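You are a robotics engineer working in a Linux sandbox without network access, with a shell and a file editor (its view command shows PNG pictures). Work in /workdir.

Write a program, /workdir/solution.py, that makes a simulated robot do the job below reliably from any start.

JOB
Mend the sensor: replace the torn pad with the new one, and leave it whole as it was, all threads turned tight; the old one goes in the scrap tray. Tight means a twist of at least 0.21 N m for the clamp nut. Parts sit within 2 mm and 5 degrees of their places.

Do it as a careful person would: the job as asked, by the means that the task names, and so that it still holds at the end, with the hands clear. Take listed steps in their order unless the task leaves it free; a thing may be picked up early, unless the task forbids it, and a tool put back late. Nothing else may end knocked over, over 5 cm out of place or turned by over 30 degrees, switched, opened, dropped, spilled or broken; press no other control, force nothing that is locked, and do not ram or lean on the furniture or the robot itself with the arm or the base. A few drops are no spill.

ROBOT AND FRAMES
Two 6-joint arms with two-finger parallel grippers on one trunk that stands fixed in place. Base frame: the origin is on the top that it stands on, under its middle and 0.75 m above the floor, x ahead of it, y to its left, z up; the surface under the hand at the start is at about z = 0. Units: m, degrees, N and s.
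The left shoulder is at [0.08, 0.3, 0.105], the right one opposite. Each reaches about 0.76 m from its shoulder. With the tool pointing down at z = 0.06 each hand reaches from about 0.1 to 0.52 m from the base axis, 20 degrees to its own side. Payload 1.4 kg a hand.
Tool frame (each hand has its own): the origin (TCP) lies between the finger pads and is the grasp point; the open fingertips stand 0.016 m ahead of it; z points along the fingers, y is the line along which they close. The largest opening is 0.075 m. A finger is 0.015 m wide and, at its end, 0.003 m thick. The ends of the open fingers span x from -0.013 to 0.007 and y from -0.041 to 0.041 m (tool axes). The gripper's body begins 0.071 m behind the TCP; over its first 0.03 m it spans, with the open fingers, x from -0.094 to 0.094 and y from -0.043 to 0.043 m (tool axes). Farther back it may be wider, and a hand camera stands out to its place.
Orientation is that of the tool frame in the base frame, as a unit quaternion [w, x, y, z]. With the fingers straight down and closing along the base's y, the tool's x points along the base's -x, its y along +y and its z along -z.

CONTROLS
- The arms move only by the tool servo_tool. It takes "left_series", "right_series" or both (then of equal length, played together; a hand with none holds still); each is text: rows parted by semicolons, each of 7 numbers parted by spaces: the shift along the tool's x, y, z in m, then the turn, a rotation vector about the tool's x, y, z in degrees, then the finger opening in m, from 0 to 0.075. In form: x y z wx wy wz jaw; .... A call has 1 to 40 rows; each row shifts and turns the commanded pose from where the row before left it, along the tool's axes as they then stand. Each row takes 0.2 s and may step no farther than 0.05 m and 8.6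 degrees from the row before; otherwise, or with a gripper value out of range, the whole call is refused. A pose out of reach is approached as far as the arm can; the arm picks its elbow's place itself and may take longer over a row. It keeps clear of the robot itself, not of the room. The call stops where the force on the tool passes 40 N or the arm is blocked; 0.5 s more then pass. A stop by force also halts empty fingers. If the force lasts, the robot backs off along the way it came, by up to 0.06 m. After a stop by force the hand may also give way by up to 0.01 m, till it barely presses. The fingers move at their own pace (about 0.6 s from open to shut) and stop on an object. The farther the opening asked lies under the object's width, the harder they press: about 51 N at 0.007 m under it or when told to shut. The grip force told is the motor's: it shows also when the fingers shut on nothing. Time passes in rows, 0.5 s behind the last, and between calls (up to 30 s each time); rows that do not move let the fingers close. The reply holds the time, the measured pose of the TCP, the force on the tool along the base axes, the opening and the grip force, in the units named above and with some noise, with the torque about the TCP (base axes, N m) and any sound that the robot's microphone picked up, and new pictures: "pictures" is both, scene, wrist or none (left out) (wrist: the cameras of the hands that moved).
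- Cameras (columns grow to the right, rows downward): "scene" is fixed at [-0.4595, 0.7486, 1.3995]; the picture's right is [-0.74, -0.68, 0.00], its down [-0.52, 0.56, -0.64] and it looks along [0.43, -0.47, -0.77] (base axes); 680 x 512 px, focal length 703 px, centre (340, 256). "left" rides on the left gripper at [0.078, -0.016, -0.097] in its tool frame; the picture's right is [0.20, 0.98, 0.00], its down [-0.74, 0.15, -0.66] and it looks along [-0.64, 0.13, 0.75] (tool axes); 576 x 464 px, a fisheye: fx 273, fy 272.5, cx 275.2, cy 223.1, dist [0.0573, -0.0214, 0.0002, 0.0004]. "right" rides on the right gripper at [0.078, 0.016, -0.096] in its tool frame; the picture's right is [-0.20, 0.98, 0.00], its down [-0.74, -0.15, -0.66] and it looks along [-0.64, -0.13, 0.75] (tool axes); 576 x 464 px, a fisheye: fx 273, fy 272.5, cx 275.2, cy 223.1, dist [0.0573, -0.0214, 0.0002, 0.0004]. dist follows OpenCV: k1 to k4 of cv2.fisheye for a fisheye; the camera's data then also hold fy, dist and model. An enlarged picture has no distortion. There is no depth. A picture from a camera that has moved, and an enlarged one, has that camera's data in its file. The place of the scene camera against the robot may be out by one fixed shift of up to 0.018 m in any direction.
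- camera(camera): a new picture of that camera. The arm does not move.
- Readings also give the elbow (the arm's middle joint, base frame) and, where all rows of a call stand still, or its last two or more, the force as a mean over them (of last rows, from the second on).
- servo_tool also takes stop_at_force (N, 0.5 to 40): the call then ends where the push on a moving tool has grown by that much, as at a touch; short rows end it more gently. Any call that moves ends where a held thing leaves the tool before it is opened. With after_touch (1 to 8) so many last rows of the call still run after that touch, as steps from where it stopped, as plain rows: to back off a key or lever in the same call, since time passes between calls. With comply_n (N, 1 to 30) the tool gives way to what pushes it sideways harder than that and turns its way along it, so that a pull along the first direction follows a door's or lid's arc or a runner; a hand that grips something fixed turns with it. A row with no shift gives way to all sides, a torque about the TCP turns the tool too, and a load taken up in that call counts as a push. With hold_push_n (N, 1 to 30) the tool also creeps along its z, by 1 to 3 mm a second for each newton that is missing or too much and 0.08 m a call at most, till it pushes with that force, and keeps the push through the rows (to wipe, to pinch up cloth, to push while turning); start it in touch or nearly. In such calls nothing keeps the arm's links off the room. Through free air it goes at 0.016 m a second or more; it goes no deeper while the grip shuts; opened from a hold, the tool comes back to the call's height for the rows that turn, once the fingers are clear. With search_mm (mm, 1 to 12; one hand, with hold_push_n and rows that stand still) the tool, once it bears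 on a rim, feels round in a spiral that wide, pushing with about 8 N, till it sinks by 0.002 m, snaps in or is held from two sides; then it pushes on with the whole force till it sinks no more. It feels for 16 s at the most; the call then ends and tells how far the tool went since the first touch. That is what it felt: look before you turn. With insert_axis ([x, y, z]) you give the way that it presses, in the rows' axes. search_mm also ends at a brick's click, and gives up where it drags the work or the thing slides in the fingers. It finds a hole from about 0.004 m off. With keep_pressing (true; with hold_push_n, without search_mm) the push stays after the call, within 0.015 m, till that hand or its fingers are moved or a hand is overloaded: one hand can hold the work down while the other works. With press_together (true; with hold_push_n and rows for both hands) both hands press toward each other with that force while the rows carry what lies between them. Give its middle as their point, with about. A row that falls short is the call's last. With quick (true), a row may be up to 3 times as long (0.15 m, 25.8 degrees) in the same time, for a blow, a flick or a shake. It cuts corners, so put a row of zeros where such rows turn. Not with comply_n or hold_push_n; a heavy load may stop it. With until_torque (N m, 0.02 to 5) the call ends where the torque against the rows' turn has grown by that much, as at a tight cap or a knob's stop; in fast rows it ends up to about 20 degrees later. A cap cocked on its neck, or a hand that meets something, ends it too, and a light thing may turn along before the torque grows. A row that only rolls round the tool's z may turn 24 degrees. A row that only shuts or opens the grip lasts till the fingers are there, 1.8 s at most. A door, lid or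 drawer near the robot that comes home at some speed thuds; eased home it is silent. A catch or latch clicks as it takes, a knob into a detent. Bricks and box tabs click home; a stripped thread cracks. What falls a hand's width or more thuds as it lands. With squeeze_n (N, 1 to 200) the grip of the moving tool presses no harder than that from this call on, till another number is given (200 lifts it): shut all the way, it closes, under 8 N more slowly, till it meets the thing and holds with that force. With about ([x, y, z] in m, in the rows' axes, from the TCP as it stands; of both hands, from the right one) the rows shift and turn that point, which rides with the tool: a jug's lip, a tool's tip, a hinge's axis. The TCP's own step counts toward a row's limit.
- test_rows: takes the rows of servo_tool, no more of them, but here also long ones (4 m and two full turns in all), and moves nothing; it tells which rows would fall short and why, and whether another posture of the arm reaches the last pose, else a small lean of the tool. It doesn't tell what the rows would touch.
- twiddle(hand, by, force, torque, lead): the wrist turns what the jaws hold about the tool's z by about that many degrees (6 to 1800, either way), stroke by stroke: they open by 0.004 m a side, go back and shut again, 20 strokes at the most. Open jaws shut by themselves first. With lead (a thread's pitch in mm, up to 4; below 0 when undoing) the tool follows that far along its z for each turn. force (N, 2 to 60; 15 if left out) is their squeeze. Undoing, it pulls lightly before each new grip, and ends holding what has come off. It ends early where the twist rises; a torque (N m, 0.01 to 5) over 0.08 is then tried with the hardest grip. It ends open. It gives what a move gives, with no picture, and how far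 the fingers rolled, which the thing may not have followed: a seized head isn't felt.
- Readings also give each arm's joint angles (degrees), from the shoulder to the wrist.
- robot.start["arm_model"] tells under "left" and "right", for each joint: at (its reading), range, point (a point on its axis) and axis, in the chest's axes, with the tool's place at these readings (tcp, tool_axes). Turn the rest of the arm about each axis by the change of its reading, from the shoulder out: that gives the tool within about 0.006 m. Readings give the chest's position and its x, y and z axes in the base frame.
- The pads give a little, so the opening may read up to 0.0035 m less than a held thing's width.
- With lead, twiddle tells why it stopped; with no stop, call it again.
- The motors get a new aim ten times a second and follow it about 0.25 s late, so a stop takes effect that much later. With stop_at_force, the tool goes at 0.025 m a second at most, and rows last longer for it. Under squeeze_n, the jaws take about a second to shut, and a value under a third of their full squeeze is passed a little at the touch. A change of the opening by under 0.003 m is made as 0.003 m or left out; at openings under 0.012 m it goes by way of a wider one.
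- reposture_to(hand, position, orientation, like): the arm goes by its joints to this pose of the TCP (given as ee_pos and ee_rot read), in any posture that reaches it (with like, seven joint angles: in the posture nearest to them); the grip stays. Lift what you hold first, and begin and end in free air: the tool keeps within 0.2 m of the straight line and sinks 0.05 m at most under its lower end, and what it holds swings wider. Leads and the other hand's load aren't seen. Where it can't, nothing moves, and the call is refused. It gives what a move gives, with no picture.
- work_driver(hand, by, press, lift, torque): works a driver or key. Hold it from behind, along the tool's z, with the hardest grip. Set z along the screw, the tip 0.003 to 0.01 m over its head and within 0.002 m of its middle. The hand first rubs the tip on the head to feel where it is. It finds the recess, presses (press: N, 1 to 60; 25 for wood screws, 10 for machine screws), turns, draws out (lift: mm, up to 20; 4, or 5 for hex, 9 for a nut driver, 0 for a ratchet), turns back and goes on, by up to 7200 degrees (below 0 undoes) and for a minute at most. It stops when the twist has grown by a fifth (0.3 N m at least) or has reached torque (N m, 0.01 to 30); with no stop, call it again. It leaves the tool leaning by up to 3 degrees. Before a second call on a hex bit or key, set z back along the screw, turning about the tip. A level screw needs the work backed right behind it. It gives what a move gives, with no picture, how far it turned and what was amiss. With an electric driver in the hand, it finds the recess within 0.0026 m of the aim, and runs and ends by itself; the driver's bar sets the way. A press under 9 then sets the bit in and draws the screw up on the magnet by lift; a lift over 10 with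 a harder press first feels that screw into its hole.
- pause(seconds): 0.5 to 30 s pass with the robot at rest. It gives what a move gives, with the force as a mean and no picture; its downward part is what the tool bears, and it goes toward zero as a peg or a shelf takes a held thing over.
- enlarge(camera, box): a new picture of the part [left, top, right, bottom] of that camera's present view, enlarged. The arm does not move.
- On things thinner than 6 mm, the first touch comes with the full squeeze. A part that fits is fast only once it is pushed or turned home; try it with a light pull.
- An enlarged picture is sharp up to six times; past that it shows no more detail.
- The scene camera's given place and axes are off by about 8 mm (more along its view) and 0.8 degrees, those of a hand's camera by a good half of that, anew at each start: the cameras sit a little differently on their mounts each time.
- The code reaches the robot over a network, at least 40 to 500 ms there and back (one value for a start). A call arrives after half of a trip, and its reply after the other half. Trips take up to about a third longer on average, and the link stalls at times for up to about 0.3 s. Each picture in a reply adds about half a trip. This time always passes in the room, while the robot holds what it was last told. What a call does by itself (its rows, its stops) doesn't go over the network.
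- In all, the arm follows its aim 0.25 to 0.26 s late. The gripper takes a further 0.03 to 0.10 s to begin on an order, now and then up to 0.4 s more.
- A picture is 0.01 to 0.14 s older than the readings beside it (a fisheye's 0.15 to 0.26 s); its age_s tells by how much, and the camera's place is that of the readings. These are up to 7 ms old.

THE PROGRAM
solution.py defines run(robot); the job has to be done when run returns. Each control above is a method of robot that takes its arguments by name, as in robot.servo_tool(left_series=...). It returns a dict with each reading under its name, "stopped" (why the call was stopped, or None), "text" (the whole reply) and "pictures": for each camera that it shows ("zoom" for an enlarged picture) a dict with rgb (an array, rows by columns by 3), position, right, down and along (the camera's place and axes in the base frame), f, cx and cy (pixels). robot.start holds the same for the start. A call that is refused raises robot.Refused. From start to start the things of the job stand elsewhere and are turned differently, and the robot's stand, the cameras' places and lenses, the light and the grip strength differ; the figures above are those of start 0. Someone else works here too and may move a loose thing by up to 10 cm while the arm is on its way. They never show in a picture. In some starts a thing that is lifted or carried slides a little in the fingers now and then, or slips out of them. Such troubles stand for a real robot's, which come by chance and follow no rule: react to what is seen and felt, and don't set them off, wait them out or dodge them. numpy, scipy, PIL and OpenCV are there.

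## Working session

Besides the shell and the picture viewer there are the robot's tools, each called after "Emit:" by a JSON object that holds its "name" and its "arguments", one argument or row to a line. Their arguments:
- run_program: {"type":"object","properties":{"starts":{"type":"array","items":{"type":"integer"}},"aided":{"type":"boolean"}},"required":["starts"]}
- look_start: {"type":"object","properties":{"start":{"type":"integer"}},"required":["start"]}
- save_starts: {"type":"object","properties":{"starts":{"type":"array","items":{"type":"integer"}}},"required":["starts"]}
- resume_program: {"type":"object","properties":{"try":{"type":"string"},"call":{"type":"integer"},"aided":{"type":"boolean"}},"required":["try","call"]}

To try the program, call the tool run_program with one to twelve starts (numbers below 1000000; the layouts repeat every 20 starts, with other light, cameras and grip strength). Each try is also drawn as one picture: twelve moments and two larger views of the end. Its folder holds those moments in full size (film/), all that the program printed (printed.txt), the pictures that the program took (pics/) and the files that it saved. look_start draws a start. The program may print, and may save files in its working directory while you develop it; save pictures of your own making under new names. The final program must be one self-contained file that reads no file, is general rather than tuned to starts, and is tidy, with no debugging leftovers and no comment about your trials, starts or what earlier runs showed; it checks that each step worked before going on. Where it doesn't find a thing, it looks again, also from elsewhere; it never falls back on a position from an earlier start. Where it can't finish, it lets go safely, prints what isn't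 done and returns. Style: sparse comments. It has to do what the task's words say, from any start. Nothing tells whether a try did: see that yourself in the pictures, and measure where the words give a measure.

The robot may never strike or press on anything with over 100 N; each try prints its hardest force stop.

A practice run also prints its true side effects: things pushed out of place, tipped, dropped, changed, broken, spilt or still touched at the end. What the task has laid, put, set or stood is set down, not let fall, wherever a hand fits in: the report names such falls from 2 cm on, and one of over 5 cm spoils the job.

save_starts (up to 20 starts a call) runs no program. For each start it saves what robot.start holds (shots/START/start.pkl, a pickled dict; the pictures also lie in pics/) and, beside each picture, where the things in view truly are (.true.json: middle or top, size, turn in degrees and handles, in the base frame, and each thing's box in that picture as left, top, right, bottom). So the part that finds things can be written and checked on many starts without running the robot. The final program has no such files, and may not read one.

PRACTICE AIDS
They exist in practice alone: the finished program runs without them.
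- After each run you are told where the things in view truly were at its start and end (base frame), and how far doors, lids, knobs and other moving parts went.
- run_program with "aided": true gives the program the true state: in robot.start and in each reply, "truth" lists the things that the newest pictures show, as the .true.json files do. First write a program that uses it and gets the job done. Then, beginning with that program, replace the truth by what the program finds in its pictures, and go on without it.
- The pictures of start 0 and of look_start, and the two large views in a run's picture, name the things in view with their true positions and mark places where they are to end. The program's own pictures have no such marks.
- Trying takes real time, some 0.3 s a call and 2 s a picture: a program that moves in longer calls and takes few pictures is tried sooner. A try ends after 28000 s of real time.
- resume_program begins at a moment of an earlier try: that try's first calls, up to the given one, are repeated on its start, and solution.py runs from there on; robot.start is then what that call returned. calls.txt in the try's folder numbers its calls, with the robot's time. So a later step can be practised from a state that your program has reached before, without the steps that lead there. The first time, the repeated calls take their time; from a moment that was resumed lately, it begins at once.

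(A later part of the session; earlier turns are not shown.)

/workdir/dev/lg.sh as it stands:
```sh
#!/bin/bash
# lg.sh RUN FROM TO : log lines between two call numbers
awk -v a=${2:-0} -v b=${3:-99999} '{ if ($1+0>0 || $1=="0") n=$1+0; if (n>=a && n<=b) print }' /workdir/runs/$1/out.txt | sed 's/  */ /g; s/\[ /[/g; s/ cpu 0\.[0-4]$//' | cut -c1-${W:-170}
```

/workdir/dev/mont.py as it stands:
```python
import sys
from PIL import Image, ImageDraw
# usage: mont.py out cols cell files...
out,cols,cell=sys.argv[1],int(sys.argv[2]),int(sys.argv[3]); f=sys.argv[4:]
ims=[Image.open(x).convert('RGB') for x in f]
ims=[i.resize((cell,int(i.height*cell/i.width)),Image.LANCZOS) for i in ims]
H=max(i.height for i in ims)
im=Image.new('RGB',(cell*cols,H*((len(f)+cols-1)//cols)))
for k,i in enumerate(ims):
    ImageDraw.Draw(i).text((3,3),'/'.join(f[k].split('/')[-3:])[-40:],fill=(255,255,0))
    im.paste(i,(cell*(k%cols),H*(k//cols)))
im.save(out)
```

Emit:
{"name": "run_program", "arguments": {
  "starts": [1,4,6,8,13,15],
  "aided": true
}}

```text
start 1: the program ran to its end; ended at 506 s after 253 calls; force stops 0; side effects: none; picture: runs/020_start1/film.png
truly, at the start (base frame, m): touch sensor middle [0.265, 0.044, 0.032], turned -73.0 degrees; pad middle [0.337, 0.244, 0.017], turned 40.0 degrees; clamp frame middle [0.265, 0.044, 0.052], turned -73.0 degrees; clamp nut middle [0.252, 0.087, 0.063], turned -73.0 degrees; clamp nut middle [0.279, 0.0, 0.063], turned -73.0 degrees; torn pad middle [0.265, 0.044, 0.052], turned -73.0 degrees; scrap top [0.369, -0.233, 0.004], turned -106.0 degrees; kitting board middle [0.373, 0.248, 0.004], turned -90.0 degrees; scrap tray middle [0.369, -0.233, 0.013], turned -106.0 degrees; small white box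 middle [0.531, 0.401, 0.034], turned -90.0 degrees; leaflet middle [0.565, 0.089, 0.133], turned -91.0 degrees; violet test lamp middle [0.486, -0.536, 0.042], turned 142.0 degrees; test lamp switch middle [0.467, -0.561, 0.03], turned to 7.0 degrees (shut -7.0, open 7.0); tracker power switch middle [0.495, -0.7, 0.051], turned to -7.0 degrees (shut -7.0, open 7.0); mailer box lid middle [0.79, -0.097, 0.075], turned to -0.0 degrees (shut 0.0, open 125.0)
truly, at the end (base frame, m): touch sensor middle [0.266, 0.044, 0.032], turned -73.0 degrees; pad middle [0.337, 0.244, 0.017], turned 40.0 degrees; clamp frame middle [0.266, 0.044, 0.052], turned -73.0 degrees; clamp nut middle [0.101, 0.02, 0.014], turned 114.0 degrees; clamp nut middle [0.279, 0.0, 0.063], turned -73.0 degrees; torn pad middle [0.266, 0.044, 0.052], turned -73.0 degrees; scrap top [0.369, -0.233, 0.004], turned -106.0 degrees; grey lead middle [0.126, -0.644, 0.011]; table scale tare button middle [0.244, 0.67, 0.019], slid to -0.0 (shut 0.0, open 0.002); kitting board middle [0.373, 0.248, 0.004], turned -90.0 degrees; scrap tray middle [0.369, -0.233, 0.013], turned -106.0 degrees; test lamp switch middle [0.467, -0.561, 0.03], turned to 7.0 degrees (shut -7.0, open 7.0); grey plug middle [0.028, -0.62, 0.015], turned -90.0 degrees; violet test lamp middle [0.486, -0.536, 0.042], turned 142.0 degrees; grey plug middle [0.028, -0.668, 0.015], turned -90.0 degrees; yellow lead middle [0.125, -0.738, 0.011]
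truly, parts that move: test lamp switch turns from -7 (shut) to 7 (open) degrees: 7 at the start, 7 to 7 on the way, 7 at the end; tracker power switch turns from -7 (shut) to 7 (open) degrees: -7 at the start, -7 to -7 on the way, -7 at the end; mailer box lid turns from 0 (shut) to 125 (open) degrees: -0 at the start, -0 to -0 on the way, -0 at the end; log key slides from 0 (shut) to 5 (open) mm: -0 at the start, -0 to -0 on the way, -0 at the end; table scale tare button slides from 0 (shut) to 2 (open) mm: -0 at the start, -0 to -0 on the way, -0 at the end

start 4: the program ran to its end; ended at 901 s after 480 calls; force stops 0; side effects: none; picture: runs/020_start4/film.png
truly, at the start (base frame, m): touch sensor middle [0.214, 0.164, 0.032], turned -100.0 degrees; pad middle [0.311, 0.461, 0.009], turned -9.0 degrees; clamp frame middle [0.214, 0.164, 0.052], turned -100.0 degrees; clamp nut middle [0.222, 0.21, 0.063], turned -100.0 degrees; clamp nut middle [0.206, 0.119, 0.063], turned -100.0 degrees; torn pad middle [0.214, 0.164, 0.052], turned -100.0 degrees; scrap top [0.322, -0.265, 0.004], turned -83.0 degrees; kitting board middle [0.385, 0.35, 0.004], turned -107.0 degrees; scrap tray middle [0.322, -0.265, 0.013], turned -83.0 degrees; small white box middle [0.531, 0.451, 0.034], turned -90.0 degrees; violet test lamp middle [0.486, -0.486, 0.042], turned 142.0 degrees; test lamp switch middle [0.467, -0.511, 0.03], turned to 7.0 degrees (shut -7.0, open 7.0); leaflet middle [0.539, -0.023, 0.133], turned -95.0 degrees; tracker power switch middle [0.495, -0.65, 0.051], turned to -7.0 degrees (shut -7.0, open 7.0); grey lead middle [0.126, -0.594, 0.011]; log key middle [0.495, -0.7, 0.048], slid to -0.0 (shut 0.0, open 0.005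)
truly, at the end (base frame, m): touch sensor middle [0.215, 0.165, 0.032], turned -100.0 degrees; pad middle [0.311, 0.461, 0.009], turned -9.0 degrees; clamp frame middle [0.215, 0.165, 0.052], turned -100.0 degrees; clamp nut middle [0.173, 0.01, 0.014], turned 71.0 degrees; clamp nut middle [0.207, 0.12, 0.063], turned -100.0 degrees; torn pad middle [0.215, 0.165, 0.052], turned -100.0 degrees; scrap top [0.322, -0.265, 0.004], turned -83.0 degrees; grey lead middle [0.126, -0.594, 0.011]; scrap tray middle [0.322, -0.265, 0.013], turned -83.0 degrees; kitting board middle [0.385, 0.35, 0.004], turned -107.0 degrees; grey plug middle [0.028, -0.57, 0.015], turned -90.0 degrees; test lamp switch middle [0.467, -0.511, 0.03], turned to 7.0 degrees (shut -7.0, open 7.0); grey plug middle [0.028, -0.618, 0.015], turned -90.0 degrees; violet test lamp middle [0.486, -0.486, 0.042], turned 142.0 degrees; yellow lead middle [0.125, -0.688, 0.011]; table scale tare button middle [0.244, 0.72, 0.019], slid to -0.0 (shut 0.0, open 0.002)
truly, parts that move: test lamp switch turns from -7 (shut) to 7 (open) degrees: 7 at the start, 7 to 7 on the way, 7 at the end; tracker power switch turns from -7 (shut) to 7 (open) degrees: -7 at the start, -7 to -7 on the way, -7 at the end; log key slides from 0 (shut) to 5 (open) mm: -0 at the start, -0 to -0 on the way, -0 at the end; calibration key slides from 0 (shut) to 5 (open) mm: -0 at the start, -0 to -0 on the way, -0 at the end; table scale tare button slides from 0 (shut) to 2 (open) mm: -0 at the start, -0 to -0 on the way, -0 at the end; record key slides from 0 (shut) to 5 (open) mm: -0 at the start, -0 to -0 on the way, -0 at the end

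start 6: the program ran to its end; ended at 896 s after 424 calls; force stops 0; side effects: none; picture: runs/020_start6/film.png
truly, at the start (base frame, m): touch sensor middle [0.319, -0.09, 0.032], turned -130.0 degrees; pad middle [0.415, 0.252, 0.017], turned -113.0 degrees; clamp frame middle [0.319, -0.09, 0.052], turned -130.0 degrees; clamp nut middle [0.349, -0.054, 0.063], turned -130.0 degrees; clamp nut middle [0.29, -0.125, 0.063], turned -130.0 degrees; torn pad middle [0.319, -0.09, 0.052], turned -130.0 degrees; scrap top [0.319, -0.322, 0.004], turned -66.0 degrees; scrap tray middle [0.319, -0.322, 0.013], turned -66.0 degrees; kitting board middle [0.384, 0.197, 0.004], turned -79.0 degrees; small white box middle [0.531, 0.351, 0.034], turned -90.0 degrees; leaflet middle [0.547, -0.122, 0.133], turned -85.0 degrees; violet test lamp middle [0.486, -0.586, 0.042], turned 142.0 degrees; test lamp switch middle [0.467, -0.611, 0.03], turned to 7.0 degrees (shut -7.0, open 7.0); table scale tare button middle [0.244, 0.62, 0.019], slid to -0.0 (shut 0.0, open 0.002); table scale middle [0.33, 0.675, 0.009], turned -90.0 degrees; mailer box lid middle [0.79, -0.147, 0.075], turned to -0.0 degrees (shut 0.0, open 125.0)
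truly, at the end (base frame, m): touch sensor middle [0.319, -0.09, 0.032], turned -130.0 degrees; pad middle [0.415, 0.252, 0.017], turned -113.0 degrees; clamp frame middle [0.319, -0.09, 0.052], turned -130.0 degrees; clamp nut middle [0.222, -0.203, 0.008], turned 154.0 degrees; clamp nut middle [0.29, -0.125, 0.063], turned -130.0 degrees; torn pad middle [0.319, -0.09, 0.052], turned -130.0 degrees; scrap top [0.319, -0.322, 0.004], turned -66.0 degrees; scrap tray middle [0.319, -0.322, 0.013], turned -66.0 degrees; table scale tare button middle [0.244, 0.62, 0.019], slid to -0.0 (shut 0.0, open 0.002); grey lead middle [0.126, -0.694, 0.011]; table scale middle [0.33, 0.675, 0.009], turned -90.0 degrees; grey plug middle [0.028, -0.67, 0.015], turned -90.0 degrees; kitting board middle [0.384, 0.197, 0.004], turned -79.0 degrees; test lamp switch middle [0.467, -0.611, 0.03], turned to 7.0 degrees (shut -7.0, open 7.0); small white box middle [0.531, 0.351, 0.034], turned -90.0 degrees; violet test lamp middle [0.486, -0.586, 0.042], turned 142.0 degrees
truly, parts that move: test lamp switch turns from -7 (shut) to 7 (open) degrees: 7 at the start, 7 to 7 on the way, 7 at the end; table scale tare button slides from 0 (shut) to 2 (open) mm: -0 at the start, -0 to -0 on the way, -0 at the end; mailer box lid turns from 0 (shut) to 125 (open) degrees: -0 at the start, -0 to -0 on the way, -0 at the end

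start 8: the program ran to its end; ended at 854 s after 405 calls; force stops 1, the hardest at 40 N; side effects: none; picture: runs/020_start8/film.png
truly, at the start (base frame, m): touch sensor middle [0.304, -0.062, 0.032], turned -71.0 degrees; pad middle [0.4, 0.158, 0.016], turned -72.0 degrees; clamp frame middle [0.304, -0.062, 0.052], turned -71.0 degrees; clamp nut middle [0.289, -0.018, 0.063], turned -71.0 degrees; clamp nut middle [0.319, -0.105, 0.063], turned -71.0 degrees; torn pad middle [0.304, -0.062, 0.052], turned -71.0 degrees; scrap top [0.351, -0.289, 0.004], turned -92.0 degrees; scrap tray middle [0.351, -0.289, 0.013], turned -92.0 degrees; kitting board middle [0.331, 0.225, 0.004], turned -84.0 degrees; small white box middle [0.531, 0.351, 0.034], turned -90.0 degrees; leaflet middle [0.546, -0.112, 0.133], turned -95.0 degrees; violet test lamp middle [0.486, -0.586, 0.042], turned 142.0 degrees; test lamp switch middle [0.467, -0.611, 0.03], turned to 7.0 degrees (shut -7.0, open 7.0); table scale tare button middle [0.244, 0.62, 0.019], slid to -0.0 (shut 0.0, open 0.002); table scale middle [0.33, 0.675, 0.009], turned -90.0 degrees; mailer box lid middle [0.79, -0.147, 0.075], turned to -0.0 degrees (shut 0.0, open 125.0)
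truly, at the end (base frame, m): touch sensor middle [0.304, -0.062, 0.032], turned -71.0 degrees; clamp frame middle [0.304, -0.062, 0.052], turned -71.0 degrees; clamp nut middle [0.185, -0.101, 0.014], turned -139.0 degrees; clamp nut middle [0.319, -0.105, 0.063], turned -71.0 degrees; torn pad middle [0.304, -0.062, 0.052], turned -71.0 degrees; scrap top [0.351, -0.289, 0.004], turned -92.0 degrees; table scale tare button middle [0.244, 0.62, 0.019], slid to -0.0 (shut 0.0, open 0.002); scrap tray middle [0.351, -0.289, 0.013], turned -92.0 degrees; kitting board middle [0.331, 0.225, 0.004], turned -84.0 degrees; table scale middle [0.33, 0.675, 0.009], turned -90.0 degrees; grey lead middle [0.126, -0.694, 0.011]; test lamp switch middle [0.467, -0.611, 0.03], turned to 7.0 degrees (shut -7.0, open 7.0); violet test lamp middle [0.486, -0.586, 0.042], turned 142.0 degrees; grey plug middle [0.028, -0.67, 0.015], turned -90.0 degrees; small white box middle [0.531, 0.351, 0.034], turned -90.0 degrees; grey plug middle [0.028, -0.718, 0.015], turned -90.0 degrees
truly, parts that move: test lamp switch turns from -7 (shut) to 7 (open) degrees: 7 at the start, 7 to 7 on the way, 7 at the end; table scale tare button slides from 0 (shut) to 2 (open) mm: -0 at the start, -0 to -0 on the way, -0 at the end; mailer box lid turns from 0 (shut) to 125 (open) degrees: -0 at the start, -0 to -0 on the way, -0 at the end; tracker power switch turns from -7 (shut) to 7 (open) degrees: -7 at the start, -7 to -7 on the way, -7 at the end; log key slides from 0 (shut) to 5 (open) mm: -0 at the start, -0 to -0 on the way, -0 at the end

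start 13: the program ran to its end; ended at 1245 s after 741 calls; force stops 0; side effects: none; picture: runs/020_start13/film.png
truly, at the start (base frame, m): touch sensor middle [0.378, -0.008, 0.032], turned -102.0 degrees; pad middle [0.299, 0.254, 0.017], turned -100.0 degrees; clamp frame middle [0.378, -0.008, 0.052], turned -102.0 degrees; clamp nut middle [0.387, 0.037, 0.063], turned -102.0 degrees; clamp nut middle [0.368, -0.053, 0.063], turned -102.0 degrees; torn pad middle [0.378, -0.008, 0.052], turned -102.0 degrees; scrap top [0.406, -0.413, 0.004], turned -102.0 degrees; small white box middle [0.531, 0.301, 0.034], turned -90.0 degrees; scrap tray middle [0.406, -0.413, 0.013], turned -102.0 degrees; kitting board middle [0.306, 0.2, 0.004], turned -108.0 degrees; leaflet middle [0.575, -0.1, 0.133], turned -90.0 degrees; table scale tare button middle [0.244, 0.57, 0.019], slid to -0.0 (shut 0.0, open 0.002); table scale middle [0.33, 0.625, 0.009], turned -90.0 degrees; violet test lamp middle [0.486, -0.636, 0.042], turned 142.0 degrees; test lamp switch middle [0.467, -0.661, 0.03], turned to 7.0 degrees (shut -7.0, open 7.0); mailer box lid middle [0.79, -0.197, 0.075], turned to -0.0 degrees (shut 0.0, open 125.0)
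truly, at the end (base frame, m): touch sensor middle [0.378, -0.008, 0.032], turned -102.0 degrees; pad middle [0.299, 0.254, 0.017], turned -100.0 degrees; clamp frame middle [0.378, -0.008, 0.052], turned -102.0 degrees; clamp nut middle [0.421, -0.021, 0.029], turned 77.0 degrees; clamp nut middle [0.368, -0.053, 0.063], turned -102.0 degrees; torn pad middle [0.378, -0.008, 0.052], turned -102.0 degrees; scrap top [0.406, -0.413, 0.004], turned -102.0 degrees; table scale tare button middle [0.244, 0.57, 0.019], slid to -0.0 (shut 0.0, open 0.002); scrap tray middle [0.406, -0.413, 0.013], turned -102.0 degrees; table scale middle [0.33, 0.625, 0.009], turned -90.0 degrees; kitting board middle [0.306, 0.2, 0.004], turned -108.0 degrees; small white box middle [0.531, 0.301, 0.034], turned -90.0 degrees; grey lead middle [0.126, -0.744, 0.011]; grey plug middle [0.028, -0.72, 0.015], turned -90.0 degrees; test lamp switch middle [0.467, -0.661, 0.03], turned to 7.0 degrees (shut -7.0, open 7.0); violet test lamp middle [0.486, -0.636, 0.042], turned 142.0 degrees
truly, parts that move: table scale tare button slides from 0 (shut) to 2 (open) mm: -0 at the start, -0 to -0 on the way, -0 at the end; test lamp switch turns from -7 (shut) to 7 (open) degrees: 7 at the start, 7 to 7 on the way, 7 at the end; mailer box lid turns from 0 (shut) to 125 (open) degrees: -0 at the start, -0 to -0 on the way, -0 at the end

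start 15: the program ran to its end; ended at 1117 s after 525 calls; force stops 0; side effects: none; picture: runs/020_start15/film.png
truly, at the start (base frame, m): touch sensor middle [0.235, 0.011, 0.032], turned -65.0 degrees; pad middle [0.287, 0.405, 0.016], turned -14.0 degrees; clamp frame middle [0.235, 0.012, 0.052], turned -65.0 degrees; clamp nut middle [0.216, 0.053, 0.063], turned -65.0 degrees; clamp nut middle [0.254, -0.03, 0.063], turned -65.0 degrees; torn pad middle [0.235, 0.011, 0.052], turned -65.0 degrees; scrap top [0.325, -0.217, 0.004], turned -103.0 degrees; scrap tray middle [0.325, -0.217, 0.013], turned -103.0 degrees; kitting board middle [0.254, 0.312, 0.004], turned -68.0 degrees; leaflet middle [0.494, 0.122, 0.133], turned -92.0 degrees; small white box middle [0.481, 0.451, 0.034], turned -90.0 degrees; violet test lamp middle [0.436, -0.486, 0.042], turned 142.0 degrees; test lamp switch middle [0.417, -0.511, 0.03], turned to 7.0 degrees (shut -7.0, open 7.0); tracker power switch middle [0.445, -0.65, 0.051], turned to -7.0 degrees (shut -7.0, open 7.0); blue marker box middle [0.665, -0.57, 0.034], turned -102.0 degrees; log key middle [0.445, -0.7, 0.048], slid to -0.0 (shut 0.0, open 0.005)
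truly, at the end (base frame, m): touch sensor middle [0.235, 0.011, 0.032], turned -65.0 degrees; pad middle [0.284, 0.402, 0.016], turned -16.0 degrees; clamp frame middle [0.235, 0.011, 0.052], turned -65.0 degrees; clamp nut middle [0.355, 0.115, 0.014], turned 47.0 degrees; clamp nut middle [0.254, -0.03, 0.063], turned -65.0 degrees; torn pad middle [0.235, 0.011, 0.052], turned -65.0 degrees; scrap top [0.325, -0.217, 0.004], turned -103.0 degrees; kitting board middle [0.254, 0.305, 0.004], turned -68.0 degrees; test lamp switch middle [0.417, -0.511, 0.03], turned to 7.0 degrees (shut -7.0, open 7.0); grey lead middle [0.076, -0.594, 0.011]; violet test lamp middle [0.436, -0.486, 0.042], turned 142.0 degrees; small white box middle [0.481, 0.451, 0.034], turned -90.0 degrees; scrap tray middle [0.325, -0.217, 0.013], turned -103.0 degrees; grey plug middle [-0.022, -0.57, 0.015], turned -90.0 degrees; yellow lead middle [0.075, -0.688, 0.011]; grey plug middle [-0.022, -0.618, 0.015], turned -90.0 degrees
truly, parts that move: test lamp switch turns from -7 (shut) to 7 (open) degrees: 7 at the start, 7 to 7 on the way, 7 at the end; tracker power switch turns from -7 (shut) to 7 (open) degrees: -7 at the start, -7 to -7 on the way, -7 at the end; log key slides from 0 (shut) to 5 (open) mm: -0 at the start, -0 to -0 on the way, -0 at the end; table scale tare button slides from 0 (shut) to 2 (open) mm: -0 at the start, -0 to -0 on the way, -0 at the end; mailer box lid turns from 0 (shut) to 125 (open) degrees: -0 at the start, -0 to -0 on the way, -0 at the end; calibration key slides from 0 (shut) to 5 (open) mm: -0 at the start, -0 to -0 on the way, -0 at the end; record key slides from 0 (shut) to 5 (open) mm: -0 at the start, -0 to -0 on the way, -0 at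 the end
```

```bash
cd /workdir; for s in 1 4 6 8 13 15; do echo "## $s"; grep -E "===|TRUTH|Looking|FAILED|Gave|mended|Error|dropped" runs/020_start$s/out.txt | cut -c1-170; done
```

```text
## 1
 127  236.4 === DROP 0 sensor 15
dropped: the clamp nut slipped out of the fingers
 143  269.3 TRUTH [([0.101, 0.02, 0.014], 90), ([0.279, 0.0, 0.063], 0)]
FAILED: the clamp nut is nowhere to be seen
 250  492.1 TRUTH [([0.101, 0.02, 0.014], 90), ([0.279, 0.0, 0.063], 0)]
## 4
 135  254.7 === DROP 0 sensor 0
dropped: the clamp nut slipped out of the fingers
 149  277.0 TRUTH [([0.268, 0.209, 0.023], 0), ([0.207, 0.12, 0.063], 0)]
 195  343.6 === RECOVERED in 67 s [255.6 316.6 -0.5 y-0.7 t0.2]
 196  343.6 TRUTH [([0.238, 0.309, 0.008], 0), ([0.207, 0.12, 0.063], 0)]
 196  343.6 === DROP 1 table 36
dropped: the clamp nut slipped out of the fingers
 211  375.2 TRUTH [([0.25, 0.292, 0.008], 0), ([0.207, 0.12, 0.063], 0)]
 218  390.0 === RECOVERED in 15 s [267.1 300.1 0.3 y-0.0 t0.3]
 219  390.0 TRUTH [([0.25, 0.292, 0.008], 0), ([0.207, 0.12, 0.063], 0)]
 219  390.0 === DROP 2 sensor 0
dropped: the clamp nut slipped out of the fingers
 233  412.2 TRUTH [([0.246, 0.285, 0.008], 180), ([0.207, 0.12, 0.063], 0)]
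 306  539.0 === RECOVERED in 127 s [232.8 -0.0 -0.7 y149.1 t0.1]
 307  539.0 TRUTH [([0.223, -0.006, 0.008], 0), ([0.207, 0.12, 0.063], 0)]
 307  539.0 === DROP 3 table 36
dropped: the clamp nut slipped out of the fingers
 323  573.3 TRUTH [([0.218, 0.068, 0.008], 180), ([0.207, 0.12, 0.063], 0)]
Looking again: the clamp nut is not where it was
FAILED: the clamp nut is nowhere to be seen
 477  887.0 TRUTH [([0.173, 0.01, 0.014], 90), ([0.207, 0.12, 0.063], 0)]
## 6
 124  282.5 === DROP 0 sensor 0
dropped: the clamp nut slipped out of the fingers
 138  317.8 TRUTH [([0.236, 0.007, 0.008], 180), ([0.29, -0.125, 0.063], 0)]
 213  465.5 === RECOVERED in 148 s [264.0 29.7 -1.6 y-59.2 t0.7]
 214  465.5 TRUTH [([0.254, 0.026, 0.008], 0), ([0.29, -0.125, 0.063], 0)]
 214  465.5 === DROP 1 table 36
dropped: the clamp nut slipped out of the fingers
 229  501.0 TRUTH [([0.278, 0.031, 0.008], 0), ([0.29, -0.125, 0.063], 0)]
 235  517.0 === RECOVERED in 16 s [287.0 37.8 -3.1 y-0.0 t0.1]
 236  517.0 TRUTH [([0.278, 0.031, 0.008], 0), ([0.29, -0.125, 0.063], 0)]
 236  517.0 === DROP 2 sensor 15
dropped: the clamp nut slipped out of the fingers
 251  546.1 TRUTH [([0.257, -0.002, 0.008], 180), ([0.29, -0.125, 0.063], 0)]
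Looking again: the clamp nut is not where it was
 340  737.5 === RECOVERED in 191 s [229.6 -208.0 -0.1 y-59.6 t1.2]
 341  737.5 TRUTH [([0.217, -0.21, 0.008], 0), ([0.29, -0.125, 0.063], 0)]
 341  737.5 === DROP 3 table -36
dropped: the clamp nut slipped out of the fingers
 355  765.0 TRUTH [([0.24, -0.197, 0.008], 0), ([0.29, -0.125, 0.063], 0)]
 361  783.1 === RECOVERED in 18 s [252.5 -195.2 -0.7 y-0.0 t0.4]
 362  783.1 TRUTH [([0.24, -0.197, 0.008], 0), ([0.29, -0.125, 0.063], 0)]
 362  783.1 === DROP 4 sensor 15
dropped: the clamp nut slipped out of the fingers
 376  812.2 TRUTH [([0.357, -0.076, 0.063], 0), ([0.29, -0.125, 0.063], 0)]
 419  884.9 === RECOVERED in 73 s [234.2 -197.7 0.5 y-29.7 t0.4]
 420  884.9 TRUTH [([0.222, -0.203, 0.008], 0), ([0.29, -0.125, 0.063], 0)]
## 8
 128  256.8 === DROP 0 sensor 0
dropped: the clamp nut slipped out of the fingers
 140  281.8 TRUTH [([0.256, -0.056, 0.023], 0), ([0.319, -0.105, 0.063], 0)]
 185  356.6 === RECOVERED in 75 s [155.8 90.7 1.4 y-60.5 t0.5]
 186  356.6 TRUTH [([0.16, 0.09, 0.008], 0), ([0.319, -0.105, 0.063], 0)]
 186  356.6 === DROP 1 table 36
dropped: the clamp nut slipped out of the fingers
 202  386.6 TRUTH [([0.208, 0.032, 0.008], 180), ([0.319, -0.105, 0.063], 0)]
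Looking again: the clamp nut lies otherwise than it did
 215  412.8 === RECOVERED in 26 s [200.3 37.1 -3.2 y-152.5 t14.5]
 216  412.8 TRUTH [([0.208, 0.032, 0.008], 180), ([0.319, -0.105, 0.063], 0)]
 216  412.8 === DROP 2 sensor 0
Looking again: the clamp nut lies otherwise than it did
Looking again: the clamp nut lies otherwise than it did
Looking again: the clamp nut lies otherwise than it did
dropped: the clamp nut slipped out of the fingers
 245  481.8 TRUTH [([0.176, -0.023, 0.008], 0), ([0.319, -0.105, 0.063], 0)]
 252  504.9 === RECOVERED in 23 s [172.9 -21.1 1.3 y-0.0 t0.9]
 253  504.9 TRUTH [([0.176, -0.023, 0.008], 0), ([0.319, -0.105, 0.063], 0)]
 253  504.9 === DROP 3 table 36
dropped: the clamp nut slipped out of the fingers
 267  538.5 TRUTH [([0.185, -0.101, 0.014], 90), ([0.319, -0.105, 0.063], 0)]
Looking again: the right arm was stopped: stopped in row 9 (right hand): the force on the tool passed its limit at 40 N (the readings are from after the stop); the comman
Looking again: the clamp nut is not where it was
FAILED: the clamp nut is nowhere to be seen
 402  840.2 TRUTH [([0.185, -0.101, 0.014], 90), ([0.319, -0.105, 0.063], 0)]
## 13
 278  385.9 === DROP 0 sensor 0
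dropped: the clamp nut slipped out of the fingers
 293  425.9 TRUTH [([0.338, 0.036, 0.023], 0), ([0.368, -0.053, 0.063], 0)]
 339  504.5 === RECOVERED in 79 s [357.6 -146.8 -1.5 y-59.7 t0.4]
 340  504.5 TRUTH [([0.353, -0.152, 0.008], 0), ([0.368, -0.053, 0.063], 0)]
 340  504.5 === DROP 1 table 36
dropped: the clamp nut slipped out of the fingers
 357  537.2 TRUTH [([0.388, -0.203, 0.008], 180), ([0.368, -0.053, 0.063], 0)]
 438  664.5 === RECOVERED in 127 s [258.1 -31.3 1.9 y179.2 t0.6]
 439  664.5 TRUTH [([0.256, -0.036, 0.008], 0), ([0.368, -0.053, 0.063], 0)]
 439  664.5 === DROP 2 sensor 0
dropped: the clamp nut slipped out of the fingers
 454  700.2 TRUTH [([0.336, 0.026, 0.023], 0), ([0.368, -0.053, 0.063], 0)]
 497  773.9 === RECOVERED in 74 s [357.8 -147.5 -1.6 y90.4 t0.5]
 498  773.9 TRUTH [([0.353, -0.152, 0.008], 0), ([0.368, -0.053, 0.063], 0)]
 498  773.9 === DROP 3 table 36
dropped: the clamp nut slipped out of the fingers
 516  806.2 TRUTH [([0.405, -0.156, 0.008], 180), ([0.368, -0.053, 0.063], 0)]
Looking again: the clamp nut is not where it was
 618  993.8 === RECOVERED in 188 s [266.6 -22.0 2.0 y179.5 t0.5]
 619  993.8 TRUTH [([0.264, -0.027, 0.008], 0), ([0.368, -0.053, 0.063], 0)]
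 619  993.8 === DROP 4 sensor 15
dropped: the clamp nut slipped out of the fingers
 639 1036.7 TRUTH [([0.421, -0.021, 0.029], 90), ([0.368, -0.053, 0.063], 0)]
FAILED: the clamp nut is nowhere to be seen
 738 1231.6 TRUTH [([0.421, -0.021, 0.029], 90), ([0.368, -0.053, 0.063], 0)]
## 15
 131  242.4 === DROP 0 sensor 0
dropped: the clamp nut slipped out of the fingers
 147  271.2 TRUTH [([0.215, 0.143, 0.008], 180), ([0.254, -0.03, 0.063], 0)]
Looking again: the clamp nut is not where it was
Looking again: the clamp nut is not where it was
Looking again: the clamp nut is not where it was
Looking again: the clamp nut is not where it was
Looking again: the clamp nut is not where it was
Looking again: the clamp nut is not where it was
FAILED: the clamp nut is nowhere to be seen
 522 1104.6 TRUTH [([0.355, 0.115, 0.014], 90), ([0.254, -0.03, 0.063], 0)]
```

```bash
cd /workdir; W=170 dev/lg.sh 020_start4 323 400 | head -90; echo; W=170 dev/lg.sh 020_start8 267 300
```

```text
 323 573.3 TRUTH [([0.218, 0.068, 0.008], 180), ([0.207, 0.12, 0.063], 0)]
 323 573.3 find clamp nut+ [0.24 0.03]
 328 587.0 see l clamp nut+ 12 q 0.94 n 159 innov [-1.7 0.4 1.3 -0.1 -1.8 -0. ] [220.0 124.2 58.3 y-0.0 t1.8]
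 329 587.0 see l clamp nut+ 12 q 0.95 n 193 innov [1.8 -0.4 -19. 87.3 155.6 -0. ] [230.1 72.6 18.4 y-0.0 t178.5] cpu 0.9
 331 596.7 see l clamp nut+ 12 q 0.92 n 188 innov [-0.4 1.1 2.6 0.6 0.4 0. ] [231.5 72.7 15.9 y-39.7 t179.0]
 332 596.7 see l sensor 6 q 0.92 n 635 innov [-0.1 0. 2. -0.3 0.4 0.2] [229.5 169.6 2.0 y78.9 t0.5]
 333 596.7 see l clamp nut+ 8 q 0.91 n 185 innov [1. -0.4 1.9 0.1 0.6 -0. ] [230.8 73.2 14.0 y-45.9 t179.6] cpu 0.6
 333 596.7 inspect left clamp nut+ -> False 
 333 596.7 stand_up clamp nut+
 333 596.7 plan clamp nut+ (left,right) -> (right,[229.0 62.6 17.2 y80.0 t142.0],0.0275) 
 333 596.7 find_room right (right) clamp nut+
 336 610.8 plan clamp nut+ (left,right) -> (right,[229.0 62.6 17.2 y80.0 t142.0],0.0275) 
 336 610.8 take clamp nut+ right [229.0 62.6 17.2 y80.0 t142.0] 0.0275
 339 617.9 see r clamp nut+ 8 q 0.91 n 166 innov [0.2 -1.7 0. 0.7 0.4 -0. ] [229.4 72.5 13.9 y125.2 t179.3] cpu 0.9
 341 620.9 see r clamp nut+ 8 q 0.90 n 164 innov [2. -0.6 0.5 -0.2 -0. 0. ] [227.8 73.9 13.4 y128.7 t179.5] cpu 0.7
 345 627.2 settle [225.9 63.3 16.6 y80.0 t142.0] 0.0008 -> at [225.8 63.9 16.5 y80.1 t38.1] lag [1.3 2.4 1.1 0.9 -0.2 0.9] w 44.2 F [-2.4 -4.6 0.2] M [-0.07 0.04 -0.07]
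 346 628.2 grip 24.0 at [227.3 65.1 17.3 y80.1 t38.7] lag [-0.1 1.3 0.4 0.3 0. 0.9] w 26.5 F [-1.1 -1.1 0. ] M [-0.02 -0.02 -0.05]
 349 631.5 feel 1 0.006 0.003 -> False at [226.8 65.6 23.7 y80.4 t38.4] lag [0.4 0.7 2.9 0.6 -0.2 0.5] w 26.5 F [-0.4 -0.6 -3.8] M [0.05 -0.08 -0.05]
 349 631.5 park right (right)
 349 631.5 set_down right (0.18,0.018,0)
 352 641.1 hover right (0.18,0.018,0) 0.038 -> [189.7 14.6 16.8 y119.0 t102.0] tool [191.3 12.7 64.5 y-18.5 t38.9]
 353 641.1 see r clamp nut+ 4 q 0.95 n 125 innov [1.4 2.6 0.2 -0.6 1. -0. ] [190.5 11.5 53.6 y119.7 t103.9]
 354 643.3 hover right (0.18,0.018,0) 0.016 -> [189.7 14.6 16.8 y118.5 t102.0] tool [191.5 13.2 45.0 y-18.4 t40.1]
 368 658.5 feel -1 0.035 -> True at [187.0 15.2 26.5 y-19.0 t41.2] lag [4.5 -2. -9.4 -0. -1.2 0.4] w 26.5 F [-3. -4.1 5.1] M [0. -0.06 0.02]
 368 658.5 release right
 372 663.6 see r clamp nut+ 8 q 0.52 n 94 NONE cpu 0.9
 373 663.6 see r clamp nut+ 20 q 0.52 n 92 NONE cpu 1.1
Looking again: the clamp nut is not where it was
 373 663.6 find clamp nut+ [0.18 0.02]
 378 678.8 see l clamp nut+ 12 q 0.96 n 165 innov [-0.9 -0. -0.6 0.1 -1.3 -0. ] [219.9 124.3 56.4 y-0.0 t1.3]
 379 678.8 see l clamp nut+ 12 q 0.55 n 111 NONE cpu 1.1
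 380 678.8 see l clamp nut+ 12 q 0.50 n 75 NONE cpu 1.2
 381 678.8 see l clamp nut+ 12 q 0.00 n 0 NONE
 384 689.8 see l clamp nut+ 12 q 0.96 n 163 innov [-1.4 0.5 -0.5 0.1 -1.7 -0. ] [220.2 124.4 56.5 y-0.0 t1.7]
 385 689.8 see l clamp nut+ 12 q 0.56 n 96 NONE cpu 0.9
 386 689.8 see l clamp nut+ 12 q 0.50 n 75 NONE cpu 1.1
 387 689.8 see l clamp nut+ 12 q 0.30 n 58 NONE cpu 0.9
 390 702.1 see l clamp nut+ 12 q 0.00 n 37 NONE cpu 0.6
 391 702.1 see l clamp nut+ 12 q 0.49 n 82 NONE cpu 0.9
 392 702.1 see l clamp nut+ 12 q 0.28 n 41 NONE cpu 0.6
 393 702.1 see l clamp nut+ 12 q 0.58 n 110 NONE cpu 1.1
 396 715.3 see l clamp nut+ 12 q 0.34 n 49 NONE cpu 0.9
 397 715.3 see l clamp nut+ 12 q 0.44 n 72 NONE cpu 1.1
 398 715.3 see l clamp nut+ 12 q 0.38 n 65 NONE cpu 0.8
 399 715.3 see l clamp nut+ 12 q 0.40 n 71 NONE cpu 1.0

 267 538.5 TRUTH [([0.185, -0.101, 0.014], 90), ([0.319, -0.105, 0.063], 0)]
 267 538.5 find clamp nut+ [0.18 -0.1 ]
 271 544.9 see r clamp nut+ 12 q 0.96 n 130 innov [0.7 0.6 -1.8 -0.5 -0.3 -0. ] [317.5 -106.0 55.3 y-0.0 t0.6]
 272 544.9 see r clamp nut+ 12 q 0.63 n 113 NONE cpu 0.9
 273 544.9 see r clamp nut+ 12 q 0.41 n 71 NONE cpu 1.1
 274 544.9 see r clamp nut+ 12 q 0.44 n 89 NONE cpu 1.1
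 277 557.9 see r clamp nut+ 12 q 0.95 n 162 innov [2.8 2.4 -1.7 -0.5 0.2 -0. ] [316.5 -107.1 55.3 y-0.0 t0.6]
 278 557.9 see r clamp nut+ 12 q 0.38 n 74 NONE cpu 1.1
 279 557.9 see r clamp nut+ 12 q 0.51 n 88 NONE cpu 0.9
 280 557.9 see r clamp nut+ 12 q 0.52 n 96 NONE cpu 1.1
 284 578.2 see l clamp nut+ 12 q 0.95 n 111 innov [1.7 -1.7 -2.1 -0.1 -0.4 0. ] [316.8 -104.8 54.9 y0.0 t0.4]
 285 578.2 see l clamp nut+ 12 q 0.48 n 85 NONE cpu 1.1
 286 578.2 see l clamp nut+ 12 q 0.33 n 62 NONE cpu 0.8
 287 578.2 see l clamp nut+ 12 q 0.33 n 72 NONE cpu 0.9
 291 597.9 see r clamp nut+ 12 q 0.95 n 164 innov [0.5 1. -3.6 0. -0.4 0. ] [315.7 -106.4 53.4 y0.0 t0.4]
 292 597.9 see r clamp nut+ 12 q 0.70 n 113 innov [-3.1 8.2 -25.2 -1.5 1.2 0. ] [533.8 -298.3 -7.5 y-179.5 t40.3] cpu 0.9
 294 608.3 see r clamp nut+ 12 q 0.85 n 119 innov [-1.1 -27.2 2.4 7. 5.3 0. ] [533.6 -273.0 -3.5 y177.9 t45.8] cpu 1.1
 294 608.3 stand_up clamp nut+
 294 608.3 plan clamp nut+ (left,right) -> (right,[522.2 -271.5 11.9 y-7.6 t154.0],0.0275) 
 294 608.3 find_room right (right) clamp nut+
 296 613.2 plan clamp nut+ (left,right) -> (right,[522.2 -271.5 11.9 y-7.6 t154.0],0.0275) 
 296 613.2 take clamp nut+ right [522.2 -271.5 11.9 y-7.6 t154.0] 0.0275
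Looking again: the right arm was stopped: stopped in row 9 (right hand): the force on the tool passed its limit at 40 N (the readings are from after the stop); the comman
 298 620.2 stand_up clamp nut+
 298 620.2 plan clamp nut+ (left,right) -> (right,[522.2 -271.5 11.9 y-7.6 t154.0],0.0275) 
 298 620.2 find_room right (right) clamp nut+
```

```bash
cd /workdir; python dev/mont.py dev/z.png 4 460 runs/020_start4/s0372.jpg runs/020_start4/s0379.jpg runs/020_start4/s0385.jpg runs/020_start4/s0393.jpg runs/020_start8/s0272.jpg runs/020_start8/s0280.jpg runs/020_start8/s0292.jpg runs/020_start8/s0294.jpg; W=150 dev/lg.sh 020_start15 147 330 | grep -vE "q 0.[0-4]|hover|plan" | head -70
```

```text
 147 271.2 TRUTH [([0.215, 0.143, 0.008], 180), ([0.254, -0.03, 0.063], 0)]
 147 271.2 find clamp nut+ [0.23 0.1 ]
 151 275.9 see l clamp nut+ 12 q 0.89 n 180 innov [1.6 -0.6 -21.3 -153.9 -91.1 -0. ] [209.4 148.6 16.2 y0.0 t178.8] cpu 0.8
 153 284.5 see l clamp nut+ 12 q 0.74 n 148 innov [2.2 3.7 3.4 -1. -0.4 -0. ] [213.5 149.0 12.9 y-84.1 t179.8] cpu 1.1
 153 284.5 stand_up clamp nut+
 153 284.5 find_room left (left) clamp nut+
 155 288.3 take clamp nut+ left [221.8 155.9 16.1 y40.0 t142.0] 0.0275
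 158 295.7 see l clamp nut+ 8 q 0.97 n 175 innov [-3.8 -3.5 -1.6 1.7 -0.4 0. ] [209.1 147.3 14.4 y77.5 t178.3]
 160 297.9 see l clamp nut+ 8 q 1.00 n 173 innov [-0.8 -0.4 0.1 -0.3 0.3 -0. ] [208.2 146.7 14.3 y56.9 t178.6]
 163 302.7 settle [216.1 153.6 17.3 y40.0 t142.0] 0.0008 -> at [213.2 155.0 21.8 y40.7 t38.6] lag [3.8 -2.4 -2.4 -1.1 -1.6 0.3] w 43.9 F [3.3 -0.9 7.7
 164 303.9 grip 24.0 at [211.9 154.5 22.3 y40.9 t38.9] lag [5.1 -1.9 -2.9 -1. -1.8 0.2] w 26.3 F [3.9 -0.5 6.5] M [0.65 -0.34 -0.17]
 164 303.9 park left (left)
 164 303.9 set_down left (0.351,0.1245,0)
 168 312.9 see l clamp nut+ 4 q 0.85 n 117 innov [1.3 -3.5 1.1 0.2 -0.2 0. ] [343.6 133.5 55.8 y120.0 t103.0] cpu 0.5
 182 328.7 feel -1 0.035 -> True at [341.4 130.9 22.5 y-39.6 t41.5] lag [-4.2 4.8 -6.4 0.8 1.5 0.4] w 26.3 F [-1.7 0.7 6.6] M [-0.01 -0.04 0. ]
 182 328.7 release left
 186 334.1 see l clamp nut+ 8 q 0.78 n 161 innov [1.7 1.2 2.1 -3.5 8.2 -0. ] [348.6 124.4 12.5 y119.6 t91.5] cpu 1.0
 186 334.1 stand_up clamp nut+
 186 334.1 find_room left (left) clamp nut+
 189 341.6 take clamp nut+ left [357.3 117.2 21.2 y-39.8 t175.0] 0.0275
 192 346.8 see l clamp nut+ 8 q 0.58 n 99 NONE cpu 1.1
 193 346.8 see l clamp nut+ 20 q 0.59 n 102 NONE cpu 1.3
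Looking again: the clamp nut is not where it was
 193 346.8 find clamp nut+ [0.35 0.12]
 197 353.2 see l clamp nut+ 12 q 0.97 n 166 innov [-0.3 -5. -4. 0.7 0.6 -0. ] [257.9 -25.0 53.0 y-0.0 t0.9]
 199 353.2 see l clamp nut+ 12 q 0.52 n 109 NONE cpu 1.0
 203 365.1 see l clamp nut+ 12 q 0.95 n 161 innov [-0.4 -5.5 -5.5 0.4 0.7 -0. ] [258.5 -26.6 51.5 y-0.0 t0.8]
 205 365.1 see l clamp nut+ 12 q 0.56 n 96 NONE cpu 0.9
 210 381.9 see r clamp nut+ 12 q 0.97 n 165 innov [0.3 -0.2 -1.1 0.9 -0.7 0. ] [254.3 -27.3 55.9 y0.0 t1.1]
 213 381.9 see r clamp nut+ 12 q 0.96 n 163 innov [-3.3 -0.3 -16.7 -1.3 -90.8 -0. ] [254.3 -27.4 55.8 y90.9 t1.2] cpu 1.0
 218 400.2 see l clamp nut+ 12 q 0.51 n 97 NONE cpu 0.8
 219 400.2 see l clamp nut+ 12 q 0.61 n 121 NONE cpu 1.1
 224 420.3 see r clamp nut+ 12 q 0.95 n 163 innov [-0.1 0.3 -1. 0.5 -0.6 0. ] [254.9 -26.8 56.0 y0.0 t0.8]
 231 437.1 see l clamp nut+ 12 q 0.75 n 135 innov [-3.7 8.5 -12.2 -84.1 -82.5 -0. ] [349.7 133.1 13.9 y-146.9 t88.5] cpu 1.1
 233 445.4 see l clamp nut+ 12 q 0.78 n 140 innov [3. 7.5 2.5 -3.6 0.1 0. ] [348.7 127.7 8.6 y-148.1 t91.8] cpu 1.2
 233 445.4 stand_up clamp nut+
 233 445.4 find_room left (left) clamp nut+
 235 449.9 take clamp nut+ left [357.7 120.1 17.2 y-40.3 t172.0] 0.0275
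 238 456.0 see l clamp nut+ 8 q 0.57 n 98 NONE cpu 1.0
 239 456.0 see l clamp nut+ 20 q 0.57 n 97 NONE cpu 1.3
Looking again: the clamp nut is not where it was
 239 456.0 find clamp nut+ [0.35 0.13]
 243 462.2 see l clamp nut+ 12 q 0.97 n 165 innov [0.2 -5.2 -4.1 0.5 0.4 -0. ] [258.4 -25.2 52.9 y-0.0 t0.6]
 249 473.5 see l clamp nut+ 12 q 0.94 n 160 innov [-1.2 -5.9 -5. 0.8 0.5 -0. ] [258.7 -25.4 52.0 y-0.0 t1.0]
 256 491.1 see r clamp nut+ 12 q 0.95 n 163 innov [0.1 0.2 -0.8 0.9 -0.7 -0. ] [254.5 -27.1 56.2 y-0.0 t1.1]
 258 491.1 see r clamp nut+ 12 q 0.95 n 163 innov [-3.5 -0. -16.2 -1.2 -90.9 -0. ] [254.4 -27.0 56.0 y90.8 t1.2] cpu 1.0
 259 491.1 see r clamp nut+ 12 q 0.84 n 85 innov [-4.9 4.9 -34.6 9.4 3.9 0. ] [500.8 -14.5 -13.1 y-153.4 t43.7] cpu 0.9
 263 510.2 see l clamp nut+ 12 q 0.55 n 75 NONE cpu 0.8
 264 510.2 see l clamp nut+ 12 q 0.54 n 100 NONE cpu 1.1
 265 510.2 see l clamp nut+ 12 q 0.57 n 109 NONE cpu 1.0
 270 529.8 see r clamp nut+ 12 q 0.94 n 163 innov [0.9 0.1 -0.6 0.5 -0.4 -0. ] [254.5 -26.5 56.4 y-0.0 t0.7]
 273 529.8 see r clamp nut+ 12 q 0.50 n 97 NONE cpu 1.0
 277 547.4 see l clamp nut+ 12 q 0.77 n 140 innov [-2.6 9.7 -12.2 -84.3 -82.5 -0. ] [348.4 134.2 13.3 y-146.8 t88.6] cpu 0.7
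 279 556.1 see l clamp nut+ 12 q 0.77 n 139 innov [3.6 6.3 4.4 -3.2 0.9 -0. ] [348.8 127.6 9.2 y-148.6 t91.3] cpu 0.9
 279 556.1 stand_up clamp nut+
 279 556.1 find_room left (left) clamp nut+
 281 560.2 take clamp nut+ left [357.7 119.9 17.9 y-40.9 t172.0] 0.0275
 284 566.2 see l clamp nut+ 8 q 0.61 n 105 NONE cpu 1.1
 285 566.2 see l clamp nut+ 20 q 0.61 n 104 NONE cpu 1.0
Looking again: the clamp nut is not where it was
 285 566.2 find clamp nut+ [0.35 0.13]
 289 572.2 see l clamp nut+ 12 q 0.96 n 164 innov [-0. -4.1 -4.1 0.4 0.4 -0. ] [258.6 -25.5 52.9 y-0.0 t0.5]
 295 584.0 see l clamp nut+ 12 q 0.95 n 162 innov [0.1 -6.2 -5.1 0.7 0.5 0. ] [258.5 -25.9 51.9 y0.0 t0.9]
 296 584.0 see l clamp nut+ 12 q 0.57 n 83 NONE cpu 0.9
 302 601.1 see r clamp nut+ 12 q 0.95 n 163 innov [0.5 -0.5 -1. 0.9 -0.6 0. ] [254.4 -27.3 56.0 y0.0 t1.1]
 305 601.1 see r clamp nut+ 12 q 0.95 n 162 innov [-3.5 1. -17.1 -1.3 -90.9 0. ] [254.4 -27.4 56.0 y90.9 t1.2] cpu 1.1
 310 620.1 see l clamp nut+ 12 q 0.55 n 98 NONE cpu 0.9
 312 620.1 see l clamp nut+ 12 q 0.56 n 107 NONE cpu 0.9
 316 640.6 see r clamp nut+ 12 q 0.96 n 165 innov [0.4 -0.2 -0.9 0.5 -0.5 0. ] [254.9 -27.0 56.1 y0.0 t0.7]
 323 658.4 see l clamp nut+ 12 q 0.75 n 136 innov [-2.6 8.8 -11.7 -83.5 -83.3 -0. ] [347.6 134.2 13.6 y-147.2 t88.4] cpu 0.9
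```

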